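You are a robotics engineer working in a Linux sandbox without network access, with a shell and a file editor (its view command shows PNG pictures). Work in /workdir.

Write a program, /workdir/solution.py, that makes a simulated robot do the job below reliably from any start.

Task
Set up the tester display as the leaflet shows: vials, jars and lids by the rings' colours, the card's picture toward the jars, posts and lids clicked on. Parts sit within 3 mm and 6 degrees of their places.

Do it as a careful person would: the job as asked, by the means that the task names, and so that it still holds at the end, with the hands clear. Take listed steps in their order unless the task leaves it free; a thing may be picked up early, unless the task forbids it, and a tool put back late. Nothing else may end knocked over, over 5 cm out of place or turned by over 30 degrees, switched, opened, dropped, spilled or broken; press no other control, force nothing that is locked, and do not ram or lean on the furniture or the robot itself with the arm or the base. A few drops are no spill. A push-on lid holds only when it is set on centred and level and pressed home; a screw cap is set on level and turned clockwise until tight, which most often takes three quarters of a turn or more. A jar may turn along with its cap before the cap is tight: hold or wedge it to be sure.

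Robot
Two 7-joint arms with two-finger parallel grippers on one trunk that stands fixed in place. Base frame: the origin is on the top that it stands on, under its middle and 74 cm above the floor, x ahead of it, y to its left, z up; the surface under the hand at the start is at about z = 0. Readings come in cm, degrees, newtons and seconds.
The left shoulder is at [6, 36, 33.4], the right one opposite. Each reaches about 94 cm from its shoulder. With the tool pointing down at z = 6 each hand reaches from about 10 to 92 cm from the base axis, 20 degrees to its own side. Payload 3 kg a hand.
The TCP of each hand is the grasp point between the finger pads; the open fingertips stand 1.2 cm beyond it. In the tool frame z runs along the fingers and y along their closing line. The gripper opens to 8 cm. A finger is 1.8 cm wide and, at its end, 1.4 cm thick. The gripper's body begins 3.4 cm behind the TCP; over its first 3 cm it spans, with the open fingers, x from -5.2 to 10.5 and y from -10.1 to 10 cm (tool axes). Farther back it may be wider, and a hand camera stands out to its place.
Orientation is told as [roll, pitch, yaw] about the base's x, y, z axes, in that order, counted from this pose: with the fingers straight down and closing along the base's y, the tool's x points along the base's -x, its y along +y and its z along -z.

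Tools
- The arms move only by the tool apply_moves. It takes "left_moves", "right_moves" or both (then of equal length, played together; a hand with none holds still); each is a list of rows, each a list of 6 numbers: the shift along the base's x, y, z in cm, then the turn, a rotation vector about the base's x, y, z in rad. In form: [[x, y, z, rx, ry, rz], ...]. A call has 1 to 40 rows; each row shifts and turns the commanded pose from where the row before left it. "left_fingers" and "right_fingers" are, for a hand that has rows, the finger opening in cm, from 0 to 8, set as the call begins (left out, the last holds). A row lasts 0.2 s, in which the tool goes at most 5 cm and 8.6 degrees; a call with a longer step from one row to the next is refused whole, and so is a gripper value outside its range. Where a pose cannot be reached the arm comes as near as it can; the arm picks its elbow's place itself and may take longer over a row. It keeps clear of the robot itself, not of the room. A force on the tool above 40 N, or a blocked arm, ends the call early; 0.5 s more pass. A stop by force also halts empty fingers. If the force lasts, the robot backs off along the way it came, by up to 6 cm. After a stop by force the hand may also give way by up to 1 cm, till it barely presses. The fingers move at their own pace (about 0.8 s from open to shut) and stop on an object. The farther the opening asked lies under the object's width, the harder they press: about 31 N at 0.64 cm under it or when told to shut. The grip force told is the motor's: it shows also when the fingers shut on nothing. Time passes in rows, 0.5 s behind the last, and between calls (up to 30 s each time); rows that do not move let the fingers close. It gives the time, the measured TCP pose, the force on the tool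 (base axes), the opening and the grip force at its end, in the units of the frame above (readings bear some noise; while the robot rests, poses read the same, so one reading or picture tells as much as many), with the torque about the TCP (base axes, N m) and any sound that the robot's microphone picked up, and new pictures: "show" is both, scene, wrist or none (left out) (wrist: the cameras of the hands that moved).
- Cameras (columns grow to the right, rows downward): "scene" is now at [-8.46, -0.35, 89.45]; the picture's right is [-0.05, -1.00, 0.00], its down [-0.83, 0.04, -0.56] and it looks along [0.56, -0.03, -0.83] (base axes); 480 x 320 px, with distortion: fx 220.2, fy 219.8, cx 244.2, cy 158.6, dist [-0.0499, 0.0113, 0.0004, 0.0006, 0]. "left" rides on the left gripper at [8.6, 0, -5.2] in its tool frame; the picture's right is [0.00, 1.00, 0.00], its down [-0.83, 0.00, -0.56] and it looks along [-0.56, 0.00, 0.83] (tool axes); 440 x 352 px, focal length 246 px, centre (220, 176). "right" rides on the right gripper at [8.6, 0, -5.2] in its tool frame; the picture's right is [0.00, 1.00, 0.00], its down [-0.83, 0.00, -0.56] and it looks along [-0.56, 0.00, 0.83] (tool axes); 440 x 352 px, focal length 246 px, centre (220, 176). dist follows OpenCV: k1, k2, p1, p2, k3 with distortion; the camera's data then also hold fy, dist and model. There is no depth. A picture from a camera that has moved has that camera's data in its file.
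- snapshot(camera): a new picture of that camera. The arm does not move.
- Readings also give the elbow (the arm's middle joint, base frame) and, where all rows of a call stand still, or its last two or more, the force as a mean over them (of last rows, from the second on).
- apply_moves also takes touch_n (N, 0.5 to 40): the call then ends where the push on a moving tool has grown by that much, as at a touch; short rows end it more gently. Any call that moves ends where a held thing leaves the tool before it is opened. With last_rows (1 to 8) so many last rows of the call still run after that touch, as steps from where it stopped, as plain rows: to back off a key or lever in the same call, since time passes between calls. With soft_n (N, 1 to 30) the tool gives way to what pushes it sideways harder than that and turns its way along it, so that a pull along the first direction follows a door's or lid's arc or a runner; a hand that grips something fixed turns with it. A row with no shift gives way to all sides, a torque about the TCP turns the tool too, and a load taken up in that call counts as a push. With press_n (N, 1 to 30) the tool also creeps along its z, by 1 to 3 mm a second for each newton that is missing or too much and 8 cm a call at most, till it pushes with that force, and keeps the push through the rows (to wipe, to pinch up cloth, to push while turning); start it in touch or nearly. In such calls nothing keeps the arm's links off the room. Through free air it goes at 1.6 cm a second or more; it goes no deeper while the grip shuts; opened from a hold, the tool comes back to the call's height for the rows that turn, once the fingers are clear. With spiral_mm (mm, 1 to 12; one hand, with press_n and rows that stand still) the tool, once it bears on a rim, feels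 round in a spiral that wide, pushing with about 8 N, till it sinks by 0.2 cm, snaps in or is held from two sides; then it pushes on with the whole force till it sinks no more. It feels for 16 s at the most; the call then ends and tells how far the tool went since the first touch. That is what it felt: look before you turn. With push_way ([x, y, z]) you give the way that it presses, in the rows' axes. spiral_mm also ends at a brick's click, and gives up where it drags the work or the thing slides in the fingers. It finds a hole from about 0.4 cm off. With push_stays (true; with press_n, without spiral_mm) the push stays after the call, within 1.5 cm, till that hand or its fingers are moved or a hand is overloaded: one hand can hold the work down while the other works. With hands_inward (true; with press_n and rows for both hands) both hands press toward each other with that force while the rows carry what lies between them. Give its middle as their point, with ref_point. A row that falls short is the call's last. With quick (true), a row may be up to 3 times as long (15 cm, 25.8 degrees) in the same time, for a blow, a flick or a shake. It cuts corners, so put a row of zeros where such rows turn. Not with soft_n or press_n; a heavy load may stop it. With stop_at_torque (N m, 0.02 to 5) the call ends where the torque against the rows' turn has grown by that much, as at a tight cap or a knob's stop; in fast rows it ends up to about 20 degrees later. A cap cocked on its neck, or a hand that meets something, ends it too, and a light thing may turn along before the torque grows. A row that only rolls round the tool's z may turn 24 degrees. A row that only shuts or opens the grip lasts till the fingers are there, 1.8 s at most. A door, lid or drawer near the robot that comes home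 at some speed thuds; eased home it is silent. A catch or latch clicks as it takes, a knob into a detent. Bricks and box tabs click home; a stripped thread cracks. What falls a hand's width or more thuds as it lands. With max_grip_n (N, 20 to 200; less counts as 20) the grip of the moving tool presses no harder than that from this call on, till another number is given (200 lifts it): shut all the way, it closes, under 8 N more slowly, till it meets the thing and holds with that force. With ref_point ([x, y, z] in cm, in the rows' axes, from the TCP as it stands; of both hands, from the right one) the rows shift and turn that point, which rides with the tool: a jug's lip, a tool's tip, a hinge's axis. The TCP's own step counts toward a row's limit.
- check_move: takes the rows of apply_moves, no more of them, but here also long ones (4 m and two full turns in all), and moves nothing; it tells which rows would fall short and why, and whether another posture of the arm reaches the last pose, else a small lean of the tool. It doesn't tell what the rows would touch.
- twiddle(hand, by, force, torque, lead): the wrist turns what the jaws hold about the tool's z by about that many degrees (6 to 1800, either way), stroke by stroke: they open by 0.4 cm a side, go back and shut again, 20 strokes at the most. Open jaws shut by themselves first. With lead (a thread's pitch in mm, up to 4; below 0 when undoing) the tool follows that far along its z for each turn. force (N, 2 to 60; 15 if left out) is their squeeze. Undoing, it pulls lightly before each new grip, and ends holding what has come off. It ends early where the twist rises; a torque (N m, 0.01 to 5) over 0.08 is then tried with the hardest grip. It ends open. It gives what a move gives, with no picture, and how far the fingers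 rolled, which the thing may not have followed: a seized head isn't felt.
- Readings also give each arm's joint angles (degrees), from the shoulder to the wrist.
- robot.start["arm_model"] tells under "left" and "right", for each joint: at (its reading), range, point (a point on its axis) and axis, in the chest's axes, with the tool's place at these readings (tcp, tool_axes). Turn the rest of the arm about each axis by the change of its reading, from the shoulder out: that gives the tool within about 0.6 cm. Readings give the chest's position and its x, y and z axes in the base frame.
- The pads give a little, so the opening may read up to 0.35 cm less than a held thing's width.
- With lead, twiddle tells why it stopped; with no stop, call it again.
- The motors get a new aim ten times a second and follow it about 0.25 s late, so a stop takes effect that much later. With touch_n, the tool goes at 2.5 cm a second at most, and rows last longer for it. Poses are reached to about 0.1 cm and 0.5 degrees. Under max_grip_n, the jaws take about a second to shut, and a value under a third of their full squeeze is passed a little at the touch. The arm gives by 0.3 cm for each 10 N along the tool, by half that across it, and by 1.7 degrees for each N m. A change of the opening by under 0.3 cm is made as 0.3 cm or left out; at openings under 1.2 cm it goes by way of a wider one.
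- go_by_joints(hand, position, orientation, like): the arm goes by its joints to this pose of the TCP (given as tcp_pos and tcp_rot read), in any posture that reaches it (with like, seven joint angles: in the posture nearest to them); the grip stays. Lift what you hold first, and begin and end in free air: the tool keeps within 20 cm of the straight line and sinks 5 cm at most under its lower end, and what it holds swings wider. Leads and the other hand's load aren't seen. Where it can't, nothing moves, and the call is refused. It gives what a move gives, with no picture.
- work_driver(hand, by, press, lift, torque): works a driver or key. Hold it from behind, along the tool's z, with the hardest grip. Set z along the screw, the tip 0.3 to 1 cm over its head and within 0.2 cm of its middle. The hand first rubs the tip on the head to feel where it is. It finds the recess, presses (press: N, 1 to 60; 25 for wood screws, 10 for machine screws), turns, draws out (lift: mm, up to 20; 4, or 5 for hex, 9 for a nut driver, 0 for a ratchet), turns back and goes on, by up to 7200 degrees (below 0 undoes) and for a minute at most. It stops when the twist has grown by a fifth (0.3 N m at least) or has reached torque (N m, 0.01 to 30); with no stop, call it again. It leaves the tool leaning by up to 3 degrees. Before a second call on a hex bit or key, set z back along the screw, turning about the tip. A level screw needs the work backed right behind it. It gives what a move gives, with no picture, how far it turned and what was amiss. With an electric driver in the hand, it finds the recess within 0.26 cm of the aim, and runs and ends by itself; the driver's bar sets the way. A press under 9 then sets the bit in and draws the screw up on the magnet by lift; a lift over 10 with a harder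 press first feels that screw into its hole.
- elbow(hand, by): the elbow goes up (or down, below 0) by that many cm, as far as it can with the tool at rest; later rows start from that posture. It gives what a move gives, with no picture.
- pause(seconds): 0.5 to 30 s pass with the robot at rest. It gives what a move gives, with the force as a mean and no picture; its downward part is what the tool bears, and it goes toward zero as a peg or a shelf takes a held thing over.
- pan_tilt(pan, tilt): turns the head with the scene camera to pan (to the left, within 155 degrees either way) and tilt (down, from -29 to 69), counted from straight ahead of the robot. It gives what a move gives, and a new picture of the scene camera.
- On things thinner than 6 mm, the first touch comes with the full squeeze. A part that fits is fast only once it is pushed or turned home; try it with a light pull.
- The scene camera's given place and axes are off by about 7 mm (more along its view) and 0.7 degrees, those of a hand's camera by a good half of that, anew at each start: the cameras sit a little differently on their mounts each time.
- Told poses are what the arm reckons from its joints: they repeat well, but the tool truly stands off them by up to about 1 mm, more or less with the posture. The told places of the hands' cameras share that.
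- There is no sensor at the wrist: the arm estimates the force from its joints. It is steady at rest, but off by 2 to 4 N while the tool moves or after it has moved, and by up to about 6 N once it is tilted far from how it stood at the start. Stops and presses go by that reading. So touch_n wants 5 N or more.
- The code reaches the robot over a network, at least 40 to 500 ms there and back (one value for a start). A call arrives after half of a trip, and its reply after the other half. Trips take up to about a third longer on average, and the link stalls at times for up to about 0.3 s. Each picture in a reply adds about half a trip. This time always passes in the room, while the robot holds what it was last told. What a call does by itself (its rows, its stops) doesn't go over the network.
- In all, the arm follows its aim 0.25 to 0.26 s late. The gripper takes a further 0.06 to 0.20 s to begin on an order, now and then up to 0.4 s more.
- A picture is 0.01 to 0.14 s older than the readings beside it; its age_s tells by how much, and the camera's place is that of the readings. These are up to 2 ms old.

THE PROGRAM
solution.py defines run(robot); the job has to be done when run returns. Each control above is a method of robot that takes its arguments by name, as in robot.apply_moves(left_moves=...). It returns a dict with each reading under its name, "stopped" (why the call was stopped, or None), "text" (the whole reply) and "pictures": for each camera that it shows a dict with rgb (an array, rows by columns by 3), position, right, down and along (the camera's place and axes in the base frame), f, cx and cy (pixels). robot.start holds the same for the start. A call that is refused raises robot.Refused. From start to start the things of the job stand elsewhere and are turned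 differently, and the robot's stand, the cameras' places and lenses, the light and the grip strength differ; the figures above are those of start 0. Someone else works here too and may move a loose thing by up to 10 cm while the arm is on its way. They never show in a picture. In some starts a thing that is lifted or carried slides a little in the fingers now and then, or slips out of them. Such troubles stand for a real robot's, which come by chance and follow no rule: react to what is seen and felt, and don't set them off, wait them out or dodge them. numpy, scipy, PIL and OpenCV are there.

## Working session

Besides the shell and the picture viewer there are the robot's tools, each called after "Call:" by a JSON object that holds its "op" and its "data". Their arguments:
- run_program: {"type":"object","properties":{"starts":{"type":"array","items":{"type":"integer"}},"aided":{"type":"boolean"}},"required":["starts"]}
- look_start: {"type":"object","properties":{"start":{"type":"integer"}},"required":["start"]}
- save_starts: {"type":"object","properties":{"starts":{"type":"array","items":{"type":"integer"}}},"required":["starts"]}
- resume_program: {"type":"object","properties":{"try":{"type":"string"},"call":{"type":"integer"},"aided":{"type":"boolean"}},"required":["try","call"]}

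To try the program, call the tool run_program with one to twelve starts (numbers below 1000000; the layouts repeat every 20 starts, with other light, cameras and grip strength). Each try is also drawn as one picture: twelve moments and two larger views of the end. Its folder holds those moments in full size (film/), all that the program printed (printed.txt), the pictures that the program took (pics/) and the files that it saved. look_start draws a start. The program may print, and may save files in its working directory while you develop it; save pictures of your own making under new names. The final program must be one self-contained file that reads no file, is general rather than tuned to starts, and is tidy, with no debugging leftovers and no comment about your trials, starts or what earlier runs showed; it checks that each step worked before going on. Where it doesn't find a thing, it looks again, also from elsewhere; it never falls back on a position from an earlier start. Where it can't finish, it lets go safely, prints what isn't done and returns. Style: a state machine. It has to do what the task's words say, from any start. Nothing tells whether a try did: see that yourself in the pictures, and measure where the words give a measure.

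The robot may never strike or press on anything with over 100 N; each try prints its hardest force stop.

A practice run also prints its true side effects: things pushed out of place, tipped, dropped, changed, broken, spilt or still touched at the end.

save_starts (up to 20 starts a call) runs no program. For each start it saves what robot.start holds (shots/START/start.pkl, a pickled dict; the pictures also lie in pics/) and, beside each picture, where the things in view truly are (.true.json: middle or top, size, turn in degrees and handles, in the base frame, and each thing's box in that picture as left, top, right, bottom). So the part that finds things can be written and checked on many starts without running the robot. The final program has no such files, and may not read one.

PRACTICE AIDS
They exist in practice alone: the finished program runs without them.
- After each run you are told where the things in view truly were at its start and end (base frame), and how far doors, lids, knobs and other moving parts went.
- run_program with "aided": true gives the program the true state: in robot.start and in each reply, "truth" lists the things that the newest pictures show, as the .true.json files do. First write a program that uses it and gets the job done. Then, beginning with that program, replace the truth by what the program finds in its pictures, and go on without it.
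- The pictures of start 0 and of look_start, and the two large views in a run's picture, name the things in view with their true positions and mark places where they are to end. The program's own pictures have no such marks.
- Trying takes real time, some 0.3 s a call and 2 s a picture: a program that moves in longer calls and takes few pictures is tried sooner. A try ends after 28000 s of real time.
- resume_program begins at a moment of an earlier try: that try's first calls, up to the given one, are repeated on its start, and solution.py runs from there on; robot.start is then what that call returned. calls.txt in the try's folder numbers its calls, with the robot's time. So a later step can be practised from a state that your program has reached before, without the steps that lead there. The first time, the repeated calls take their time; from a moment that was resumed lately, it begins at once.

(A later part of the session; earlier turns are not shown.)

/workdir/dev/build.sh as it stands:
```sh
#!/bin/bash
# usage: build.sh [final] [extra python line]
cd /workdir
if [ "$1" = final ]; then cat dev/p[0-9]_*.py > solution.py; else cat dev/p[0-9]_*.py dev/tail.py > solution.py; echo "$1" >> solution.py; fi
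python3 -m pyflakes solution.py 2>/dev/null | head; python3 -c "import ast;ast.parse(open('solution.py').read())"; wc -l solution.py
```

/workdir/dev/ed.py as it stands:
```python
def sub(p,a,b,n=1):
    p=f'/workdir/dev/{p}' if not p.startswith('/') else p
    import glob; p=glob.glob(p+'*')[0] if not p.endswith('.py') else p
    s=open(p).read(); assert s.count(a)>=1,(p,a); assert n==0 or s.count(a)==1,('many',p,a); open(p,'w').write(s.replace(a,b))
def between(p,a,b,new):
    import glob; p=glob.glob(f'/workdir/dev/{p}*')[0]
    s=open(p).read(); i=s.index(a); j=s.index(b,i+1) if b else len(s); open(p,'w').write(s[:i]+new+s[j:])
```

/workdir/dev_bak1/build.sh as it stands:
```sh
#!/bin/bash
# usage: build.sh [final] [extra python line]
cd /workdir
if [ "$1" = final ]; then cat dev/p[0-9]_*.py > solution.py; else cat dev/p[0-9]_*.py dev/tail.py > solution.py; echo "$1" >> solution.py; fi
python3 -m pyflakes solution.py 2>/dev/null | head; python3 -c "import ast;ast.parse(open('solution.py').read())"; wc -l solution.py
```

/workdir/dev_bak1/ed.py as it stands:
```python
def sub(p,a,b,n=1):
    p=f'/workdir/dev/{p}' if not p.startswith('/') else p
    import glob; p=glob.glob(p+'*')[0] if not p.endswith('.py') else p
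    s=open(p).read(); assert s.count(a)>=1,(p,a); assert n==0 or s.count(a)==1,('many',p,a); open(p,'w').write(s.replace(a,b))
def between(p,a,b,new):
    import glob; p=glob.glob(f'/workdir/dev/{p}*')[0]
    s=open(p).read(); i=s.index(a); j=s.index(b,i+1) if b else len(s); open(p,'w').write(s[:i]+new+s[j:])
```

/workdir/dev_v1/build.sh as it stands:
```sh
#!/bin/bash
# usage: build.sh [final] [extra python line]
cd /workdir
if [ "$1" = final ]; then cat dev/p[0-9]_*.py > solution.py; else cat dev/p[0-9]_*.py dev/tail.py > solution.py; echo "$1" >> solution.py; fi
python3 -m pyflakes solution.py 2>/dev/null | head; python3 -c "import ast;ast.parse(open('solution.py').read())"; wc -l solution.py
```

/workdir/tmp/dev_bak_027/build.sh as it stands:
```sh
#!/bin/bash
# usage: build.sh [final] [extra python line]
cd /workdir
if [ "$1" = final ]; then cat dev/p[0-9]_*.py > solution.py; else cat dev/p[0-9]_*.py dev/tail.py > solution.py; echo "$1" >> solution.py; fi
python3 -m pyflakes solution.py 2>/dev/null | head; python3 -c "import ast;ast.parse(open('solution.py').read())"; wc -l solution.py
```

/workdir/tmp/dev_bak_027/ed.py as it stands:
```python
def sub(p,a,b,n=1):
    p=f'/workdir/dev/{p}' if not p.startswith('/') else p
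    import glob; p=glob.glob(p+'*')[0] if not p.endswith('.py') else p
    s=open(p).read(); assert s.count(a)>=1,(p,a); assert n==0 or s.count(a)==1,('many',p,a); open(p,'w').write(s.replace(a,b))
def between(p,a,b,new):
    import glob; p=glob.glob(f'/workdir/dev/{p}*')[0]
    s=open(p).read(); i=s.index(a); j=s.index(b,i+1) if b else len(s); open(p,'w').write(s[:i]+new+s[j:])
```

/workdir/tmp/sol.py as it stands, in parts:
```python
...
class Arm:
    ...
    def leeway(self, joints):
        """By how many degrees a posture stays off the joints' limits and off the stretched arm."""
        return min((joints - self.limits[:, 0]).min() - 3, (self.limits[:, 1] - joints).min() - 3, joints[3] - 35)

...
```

```bash
cd /workdir/dev && python3 - <<'E'
from ed import *
sub('p4','''        """By how many degrees a posture stays off the joints' limits and off the stretched arm."""
        return min((joints - self.limits[:, 0]).min() - 3, (self.limits[:, 1] - joints).min() - 3, joints[3] - 35)''','''        """By how many degrees a posture stays off the joints' limits, the stretched arm and the overturned wrist."""
        return min((joints - self.limits[:, 0]).min() - 3, (self.limits[:, 1] - joints).min() - 3,
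                   joints[3] - 35, 122 - abs(joints[4]))''')
E
grep -n "TROUBLE\|plan teal jar\|detour" ../runs/029_start53/log.txt | cut -c1-200; sed -n '/== approach teal jar/,/== grasp teal jar/p' ../runs/029_start53/log.txt | grep -v "match .* \(vial\|lid\)" | cut -c1-200 | head -70
```

```text
426:[221   459s r 541] !! TROUBLE carry pink vial the right hand was stopped: stopped in row 3 (right hand): the held thing left the tool; the commanded pose is now the measured one
962:[251   516s r 707]   detour pink vial 50 spots (51.25,-33.75,1.72) y-72.2 t90.0 92.7s
1034:[288   618s r 814]   plan teal jar (66.80,16.70,0.15) y2.4 t0.4 ('left', (2.45, 3.74, 0.0, 0.0, 16, 0.0, 0.4), -103, 122, np.float64(3.76)) 2.9s
1080:[310   671s r 891]   plan teal jar (66.80,16.70,0.15) y2.4 t0.4 None 4.9s
1129:[335   741s r 986]   plan teal jar (66.80,16.70,0.15) y2.4 t0.4 None 4.6s
1173:[358   799s r1052]   plan teal jar (66.62,16.61,0.02) y0.7 t2.1 ('left', (2.45, 3.74, 0.0, 0.0, 16, 0.0, 0.4), -104, 136, np.float64(4.0)) 3.5s
1175:[358   799s r1056]   plan teal jar (66.62,16.61,0.02) y0.7 t2.1 ('left', (2.45, 3.74, 0.0, 0.0, 16, 0.0, 0.4), -104, 136, np.float64(4.0)) 3.3s
1182:[363   818s r1075]   plan teal jar (66.67,16.63,-0.05) y0.9 t1.5 None 1.8s
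1183:[363   818s r1075] !! TROUBLE approach teal jar no grip is free and in reach
1188:[365   825s r1083]   plan teal jar (66.67,16.63,-0.05) y0.9 t1.5 None 3.8s
1190:[365   825s r1088]   plan teal jar (66.67,16.63,-0.05) y0.9 t1.5 None 4.2s
1196:[368   837s r1101]   plan teal jar (66.67,16.64,-0.03) y0.8 t1.4 ('left', (2.45, 3.74, 0.0, 0.0, 16, 0.0, 0.4), -89, 136, np.float64(5.47)) 3.6s
1198:[368   837s r1104]   plan teal jar (66.67,16.64,-0.03) y0.8 t1.4 ('left', (2.45, 3.74, 0.0, 0.0, 16, 0.0, 0.4), -89, 136, np.float64(5.47)) 3.7s
1204:[372   852s r1117]   plan teal jar (66.70,16.65,-0.05) y1.0 t1.1 None 1.7s
1205:[372   852s r1117] !! TROUBLE approach teal jar no grip is free and in reach
1210:[374   858s r1125]   plan teal jar (66.70,16.65,-0.05) y1.0 t1.1 None 3.8s
1212:[374   858s r1129]   plan teal jar (66.70,16.65,-0.05) y1.0 t1.1 None 3.9s
1218:[377   869s r1141]   plan teal jar (66.70,16.65,-0.04) y1.0 t1.1 None 4.1s
1219:[377   869s r1144]   plan teal jar (66.70,16.65,-0.04) y1.0 t1.1 ('right', (2.35, 3.74, 0.0, 0.0, 8, 0.0, 0.0), 61, 76, np.float64(2.62)) 2.3s
1220:[377   869s r1146]   plan teal jar (66.70,16.65,-0.04) y1.0 t1.1 ('left', (2.45, 3.74, 0.0, 0.0, 16, 0.0, 0.4), -134, -164, np.float64(4.36)) 2.3s
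1221:[377   869s r1146]   plan teal jar (66.70,16.65,-0.04) y1.0 t1.1 ('right', (2.35, 3.74, 0.0, 0.0, 8, 0.0, 0.0), 61, 76, np.float64(2.78)) 0.1s
1222:[377   869s r1148]   plan teal jar (66.70,16.65,-0.04) y1.0 t1.1 ('left', (2.45, 3.74, 0.0, 0.0, 16, 0.0, 0.4), -134, 166, np.float64(4.31)) 2.1s
1223:[377   869s r1148]   plan teal jar (66.70,16.65,-0.04) y1.0 t1.1 ('right', (2.35, 3.74, 0.0, 0.0, 8, 0.0, 0.0), -29, 76, np.float64(2.78)) 0.2s
1224:[377   869s r1151]   plan teal jar (66.70,16.65,-0.04) y1.0 t1.1 ('left', (2.45, 3.74, 0.0, 0.0, 16, 0.0, 0.4), -134, -29, np.float64(4.62)) 2.6s
1225:[377   869s r1151]   plan teal jar (66.70,16.65,-0.04) y1.0 t1.1 ('left', (2.35, 3.74, 0.0, 0.0, 8, 0.0, 0.0), -179, 121, np.float64(3.06)) 0.3s
1226:[377   869s r1153]   plan teal jar (66.70,16.65,-0.04) y1.0 t1.1 ('left', (2.45, 3.74, 0.0, 0.0, 16, 0.0, 0.4), -134, 166, np.float64(4.36)) 1.9s
1227:[377   869s r1153]   plan teal jar (66.70,16.65,-0.04) y1.0 t1.1 ('right', (2.35, 3.74, 0.0, 0.0, 8, 0.0, 0.0), 61, 76, np.float64(2.42)) 0.1s
1228:[377   869s r1156]   plan teal jar (66.70,16.65,-0.04) y1.0 t1.1 ('left', (2.45, 3.74, 0.0, 0.0, 16, 0.0, 0.4), -134, 16, np.float64(4.67)) 2.2s
1229:[377   869s r1156]   plan teal jar (66.70,16.65,-0.04) y1.0 t1.1 ('right', (2.35, 3.74, 0.0, 0.0, 8, 0.0, 0.0), 91, 76, np.float64(2.53)) 0.1s
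1230:[377   869s r1158]   plan teal jar (66.70,16.65,-0.04) y1.0 t1.1 ('left', (2.45, 3.74, 0.0, 0.0, 16, 0.0, 0.4), -134, 166, np.float64(4.3)) 2.0s
1231:[377   869s r1158]   plan teal jar (66.70,16.65,-0.04) y1.0 t1.1 ('right', (2.35, 3.74, 0.0, 0.0, 8, 0.0, 0.0), 46, 76, np.float64(2.4)) 0.1s
1232:[377   869s r1160]   plan teal jar (66.70,16.65,-0.04) y1.0 t1.1 ('left', (2.45, 3.74, 0.0, 0.0, 16, 0.0, 0.4), -134, 136, np.float64(5.42)) 2.6s
1233:[377   869s r1160]   plan teal jar (66.70,16.65,-0.04) y1.0 t1.1 ('right', (2.35, 3.74, 0.0, 0.0, 8, 0.0, 0.0), 61, 76, np.float64(2.4)) 0.1s
1234:[377   869s r1162]   plan teal jar (66.70,16.65,-0.04) y1.0 t1.1 ('left', (2.45, 3.74, 0.0, 0.0, 16, 0.0, 0.4), -134, 31, np.float64(4.62)) 2.1s
1235:[377   869s r1163]   plan teal jar (66.70,16.65,-0.04) y1.0 t1.1 ('right', (2.35, 3.74, 0.0, 0.0, 8, 0.0, 0.0), 46, 76, np.float64(3.08)) 0.5s
1236:[377   869s r1165]   plan teal jar (66.70,16.65,-0.04) y1.0 t1.1 ('left', (2.45, 3.74, 0.0, 0.0, 16, 0.0, 0.4), -134, -89, np.float64(5.26)) 2.3s
1237:[377   869s r1167]   plan teal jar (66.70,16.65,-0.04) y1.0 t1.1 ('right', (2.45, 3.74, 0.0, 0.0, 16, 0.0, 0.4), -29, 76, np.float64(5.99)) 1.7s
1238:[377   869s r1167]   plan teal jar (66.70,16.65,-0.04) y1.0 t1.1 ('right', (2.35, 3.74, 0.0, 0.0, 8, 0.0, 0.0), 76, 76, np.float64(2.32)) 0.1s
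1239:[377   869s r1169]   plan teal jar (66.70,16.65,-0.04) y1.0 t1.1 ('left', (2.45, 3.74, 0.0, 0.0, 16, 0.0, 0.4), -134, 136, np.float64(4.19)) 2.0s
1240:[377   869s r1169]   plan teal jar (66.70,16.65,-0.04) y1.0 t1.1 ('right', (2.35, 3.74, 0.0, 0.0, 8, 0.0, 0.0), 46, 76, np.float64(2.67)) 0.1s
1241:[377   869s r1171]   plan teal jar (66.70,16.65,-0.04) y1.0 t1.1 ('left', (2.45, 3.74, 0.0, 0.0, 16, 0.0, 0.4), -134, 166, np.float64(4.32)) 2.1s
1242:[377   869s r1171]   detour teal jar 50 spots (52.43,-13.36,0.00) y1.0 t0.0 29.8s
1244:[377   869s r1173]   plan teal jar (66.70,16.65,-0.04) y1.0 t1.1 ('left', (2.45, 3.74, 0.0, 0.0, 16, 0.0, 0.4), -134, 136, np.float64(4.19)) 2.1s
1250:[381   905s r1198]   plan teal jar (66.71,16.66,-0.06) y0.9 t0.9 ('left', (2.45, 3.74, 0.0, 0.0, 16, 0.0, 0.4), -134, 136, np.float64(4.18)) 0.8s
1266:[392   936s r1231]   plan teal jar (52.43,-13.36,0.00) y1.0 t0.0 ('right', (2.35, 3.74, 0.0, 0.0, 8, 0.0, 0.0), 76, 76, np.float64(2.33)) 2.2s
1268:[392   936s r1233]   plan teal jar (52.43,-13.36,0.00) y1.0 t0.0 ('right', (2.35, 3.74, 0.0, 0.0, 8, 0.0, 0.0), 76, 76, np.float64(2.33)) 2.1s
1275:[397   954s r1247]   plan teal jar (52.32,-13.59,-0.07) y3.3 t0.4 ('right', (2.35, 3.74, 0.0, 0.0, 8, 0.0, 0.0), 123, 123, np.float64(2.54)) 0.9s
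1328:[423  1010s r1308] !! TROUBLE approach purple lid it is not where it was
1415:[465  1105s r1408] !! TROUBLE carry purple lid the left hand was stopped: stopped in row 1 (left hand): the held thing left the tool; the commanded pose is now the measured one
[358   799s r1052] == approach teal jar 
[358   799s r1056]   plan teal jar (66.62,16.61,0.02) y0.7 t2.1 ('left', (2.45, 3.74, 0.0, 0.0, 16, 0.0, 0.4), -104, 136, np.float64(4.0)) 3.3s
[359   809s r1062]     apply r 6  [49.65, -5.82, 34.0] [-0.1, -0.4, 102.4] F [-0.4, 1.9, 0.1] g 6.36 J [42, -3, -8, 121, 0, 62, -68] ez 65.37  
[360   812s r1068]     go_by r 0  [42.0, -61.24, 41.97] [0.1, -0.3, -35.1] F [0.9, 1.6, 0.6] g 6.36 J [-34, -22, -1, 129, 0, 73, 0] ez 65.81  
[361   816s r1071]     go_by l 0  [66.71, 16.6, 34.04] [0.1, -15.9, -104.3] F [2.3, 0.3, 1.6] g 6.36 J [13, 15, 0, 98, 17, 68, -97] ez 61.7  
[362   818s r1072]     apply l 6 {'left_fingers': 8.0} [66.7, 16.65, 13.24] [0.1, -16.0, -104.2] F [-0.8, 0.0, 0.5] g 7.96 J [13, 30, 2, 107, 22, 44, -106] ez 56.5  
[363   818s r1073]     pic 85 left
[363   818s r1073]   match 85 teal jar q0.93 v1.00 (66.78,16.70,-0.06) y3.6 t0.4 d [ 0.15  0.09 -0.08]
[363   818s r1075]   plan teal jar (66.67,16.63,-0.05) y0.9 t1.5 None 1.8s
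[363   818s r1075] !! TROUBLE approach teal jar no grip is free and in reach
[363   818s r1075] == recover teal jar 
[364   821s r1077]     apply l 1 {'left_fingers': 8.0} [66.7, 16.65, 13.23] [0.1, -15.9, -104.2] F [-0.8, 0.1, 0.1] g 7.96 J [14, 30, 1, 107, 22, 44, -106] ez 56.5  
[365   825s r1080]     apply l 11  [66.67, 16.53, 33.88] [0.0, -15.9, -104.2] F [-1.5, 0.8, 0.6] g 7.96 J [12, 15, 1, 98, 17, 68, -97] ez 61.71  
[365   825s r1080] == choose_part teal jar 
[365   825s r1083]   plan teal jar (66.67,16.63,-0.05) y0.9 t1.5 None 3.8s
[365   825s r1083] == approach teal jar 
[365   825s r1088]   plan teal jar (66.67,16.63,-0.05) y0.9 t1.5 None 4.2s
[365   825s r1088] == find_stopover teal jar 
[366   836s r1095]     go_by l 0  [62.3, 7.57, 33.93] [-0.1, 17.9, 150.1] F [0.4, 1.4, 0.5] g 7.96 J [19, 6, 8, 116, 0, 40, -183] ez 64.0  
[367   837s r1096]     apply l 2 {'left_fingers': 8.0} [62.3, 7.58, 29.74] [0.0, 17.9, 150.2] F [0.4, 1.1, 2.8] g 7.96 J [25, 8, 1, 119, 1, 35, -184] ez 63.48  
[368   837s r1097]     pic 86 left
[368   837s r1097]   match 86 teal jar q0.98 v1.00 (66.79,16.71,0.17) y-2.9 t0.3 d [0.13 0.08 0.22]
[368   837s r1101]   plan teal jar (66.67,16.64,-0.03) y0.8 t1.4 ('left', (2.45, 3.74, 0.0, 0.0, 16, 0.0, 0.4), -89, 136, np.float64(5.47)) 3.6s
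[368   837s r1101] == approach teal jar 
[368   837s r1104]   plan teal jar (66.67,16.64,-0.03) y0.8 t1.4 ('left', (2.45, 3.74, 0.0, 0.0, 16, 0.0, 0.4), -89, 136, np.float64(5.47)) 3.7s
[369   846s r1110]     apply l 2  [62.34, 7.59, 33.98] [-0.1, 17.9, 150.3] F [-0.3, -0.1, 1.1] g 7.96 J [25, 6, 2, 116, 1, 41, -184] ez 64.01  
[370   849s r1113]     go_by l 0  [66.71, 16.62, 33.96] [0.1, -16.0, -89.0] F [0.8, 0.9, 0.6] g 7.96 J [16, 13, -2, 102, 18, 62, -83] ez 62.4  
[371   852s r1114]     apply l 6 {'left_fingers': 8.0} [66.78, 16.59, 13.12] [0.1, -16.0, -89.2] F [-1.2, 1.2, 1.1] g 7.96 J [14, 29, 2, 110, 24, 38, -93] ez 57.0  
[372   852s r1115]     pic 87 left
[372   852s r1115]   match 87 teal jar q0.91 v1.00 (66.77,16.68,-0.07) y5.6 t0.3 d [ 0.1   0.04 -0.04]
[372   852s r1117]   plan teal jar (66.70,16.65,-0.05) y1.0 t1.1 None 1.7s
[372   852s r1117] !! TROUBLE approach teal jar no grip is free and in reach
[372   852s r1117] == recover teal jar 
[373   855s r1119]     apply l 1 {'left_fingers': 8.0} [66.74, 16.59, 13.11] [0.0, -15.9, -89.2] F [-1.3, 1.3, 1.0] g 7.96 J [14, 29, 2, 110, 24, 38, -92] ez 57.0  
[374   858s r1121]     apply l 11  [66.66, 16.63, 33.96] [0.0, -15.9, -89.2] F [0.9, -0.2, -0.3] g 7.96 J [13, 13, 0, 102, 17, 62, -83] ez 62.4  
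[374   858s r1121] == choose_part teal jar 
[374   858s r1125]   plan teal jar (66.70,16.65,-0.05) y1.0 t1.1 None 3.8s
[374   858s r1125] == approach teal jar 
[374   858s r1129]   plan teal jar (66.70,16.65,-0.05) y1.0 t1.1 None 3.9s
[374   858s r1129] == find_stopover teal jar 
[375   868s r1135]     go_by l 0  [62.33, 8.61, 33.98] [-0.2, 17.9, -150.3] F [0.2, 1.3, 1.6] g 7.96 J [23, 9, 6, 109, -20, 55, -110] ez 63.41  
[376   869s r1136]     apply l 2 {'left_fingers': 8.0} [62.41, 8.68, 29.75] [-0.1, 17.8, -150.1] F [0.2, -0.6, -0.4] g 7.96 J [28, 11, 1, 112, -21, 49, -108] ez 62.83  
[377   869s r1137]     pic 88 left
[377   869s r1137]   match 88 teal jar q0.99 v1.00 (66.76,16.74,0.15) y0.5 t1.0 d [0.07 0.09 0.2 ]
[377   869s r1141]   plan teal jar (66.70,16.65,-0.04) y1.0 t1.1 None 4.1s
[377   869s r1144]   plan teal jar (66.70,16.65,-0.04) y1.0 t1.1 ('right', (2.35, 3.74, 0.0, 0.0, 8, 0.0, 0.0), 61, 76, np.float64(2.62)) 2.3s
[377   869s r1146]   plan teal jar (66.70,16.65,-0.04) y1.0 t1.1 ('left', (2.45, 3.74, 0.0, 0.0, 16, 0.0, 0.4), -134, -164, np.float64(4.36)) 2.3s
[377   869s r1146]   plan teal jar (66.70,16.65,-0.04) y1.0 t1.1 ('right', (2.35, 3.74, 0.0, 0.0, 8, 0.0, 0.0), 61, 76, np.float64(2.78)) 0.1s
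[377   869s r1148]   plan teal jar (66.70,16.65,-0.04) y1.0 t1.1 ('left', (2.45, 3.74, 0.0, 0.0, 16, 0.0, 0.4), -134, 166, np.float64(4.31)) 2.1s
[377   869s r1148]   plan teal jar (66.70,16.65,-0.04) y1.0 t1.1 ('right', (2.35, 3.74, 0.0, 0.0, 8, 0.0, 0.0), -29, 76, np.float64(2.78)) 0.2s
[377   869s r1151]   plan teal jar (66.70,16.65,-0.04) y1.0 t1.1 ('left', (2.45, 3.74, 0.0, 0.0, 16, 0.0, 0.4), -134, -29, np.float64(4.62)) 2.6s
[377   869s r1151]   plan teal jar (66.70,16.65,-0.04) y1.0 t1.1 ('left', (2.35, 3.74, 0.0, 0.0, 8, 0.0, 0.0), -179, 121, np.float64(3.06)) 0.3s
[377   869s r1153]   plan teal jar (66.70,16.65,-0.04) y1.0 t1.1 ('left', (2.45, 3.74, 0.0, 0.0, 16, 0.0, 0.4), -134, 166, np.float64(4.36)) 1.9s
[377   869s r1153]   plan teal jar (66.70,16.65,-0.04) y1.0 t1.1 ('right', (2.35, 3.74, 0.0, 0.0, 8, 0.0, 0.0), 61, 76, np.float64(2.42)) 0.1s
[377   869s r1156]   plan teal jar (66.70,16.65,-0.04) y1.0 t1.1 ('left', (2.45, 3.74, 0.0, 0.0, 16, 0.0, 0.4), -134, 16, np.float64(4.67)) 2.2s
[377   869s r1156]   plan teal jar (66.70,16.65,-0.04) y1.0 t1.1 ('right', (2.35, 3.74, 0.0, 0.0, 8, 0.0, 0.0), 91, 76, np.float64(2.53)) 0.1s
[377   869s r1158]   plan teal jar (66.70,16.65,-0.04) y1.0 t1.1 ('left', (2.45, 3.74, 0.0, 0.0, 16, 0.0, 0.4), -134, 166, np.float64(4.3)) 2.0s
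[377   869s r1158]   plan teal jar (66.70,16.65,-0.04) y1.0 t1.1 ('right', (2.35, 3.74, 0.0, 0.0, 8, 0.0, 0.0), 46, 76, np.float64(2.4)) 0.1s
[377   869s r1160]   plan teal jar (66.70,16.65,-0.04) y1.0 t1.1 ('left', (2.45, 3.74, 0.0, 0.0, 16, 0.0, 0.4), -134, 136, np.float64(5.42)) 2.6s
[377   869s r1160]   plan teal jar (66.70,16.65,-0.04) y1.0 t1.1 ('right', (2.35, 3.74, 0.0, 0.0, 8, 0.0, 0.0), 61, 76, np.float64(2.4)) 0.1s
[377   869s r1162]   plan teal jar (66.70,16.65,-0.04) y1.0 t1.1 ('left', (2.45, 3.74, 0.0, 0.0, 16, 0.0, 0.4), -134, 31, np.float64(4.62)) 2.1s
[377   869s r1163]   plan teal jar (66.70,16.65,-0.04) y1.0 t1.1 ('right', (2.35, 3.74, 0.0, 0.0, 8, 0.0, 0.0), 46, 76, np.float64(3.08)) 0.5s
[377   869s r1165]   plan teal jar (66.70,16.65,-0.04) y1.0 t1.1 ('left', (2.45, 3.74, 0.0, 0.0, 16, 0.0, 0.4), -134, -89, np.float64(5.26)) 2.3s
[377   869s r1167]   plan teal jar (66.70,16.65,-0.04) y1.0 t1.1 ('right', (2.45, 3.74, 0.0, 0.0, 16, 0.0, 0.4), -29, 76, np.float64(5.99)) 1.7s
[377   869s r1167]   plan teal jar (66.70,16.65,-0.04) y1.0 t1.1 ('right', (2.35, 3.74, 0.0, 0.0, 8, 0.0, 0.0), 76, 76, np.float64(2.32)) 0.1s
[377   869s r1169]   plan teal jar (66.70,16.65,-0.04) y1.0 t1.1 ('left', (2.45, 3.74, 0.0, 0.0, 16, 0.0, 0.4), -134, 136, np.float64(4.19)) 2.0s
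[377   869s r1169]   plan teal jar (66.70,16.65,-0.04) y1.0 t1.1 ('right', (2.35, 3.74, 0.0, 0.0, 8, 0.0, 0.0), 46, 76, np.float64(2.67)) 0.1s
[377   869s r1171]   plan teal jar (66.70,16.65,-0.04) y1.0 t1.1 ('left', (2.45, 3.74, 0.0, 0.0, 16, 0.0, 0.4), -134, 166, np.float64(4.32)) 2.1s
[377   869s r1171]   detour teal jar 50 spots (52.43,-13.36,0.00) y1.0 t0.0 29.8s
[377   869s r1171] == approach teal jar 
```

```bash
cd /workdir/dev && ./build.sh "_STOP = lambda job, name: job.setbacks > 14"
```

```text
2116 solution.py
```

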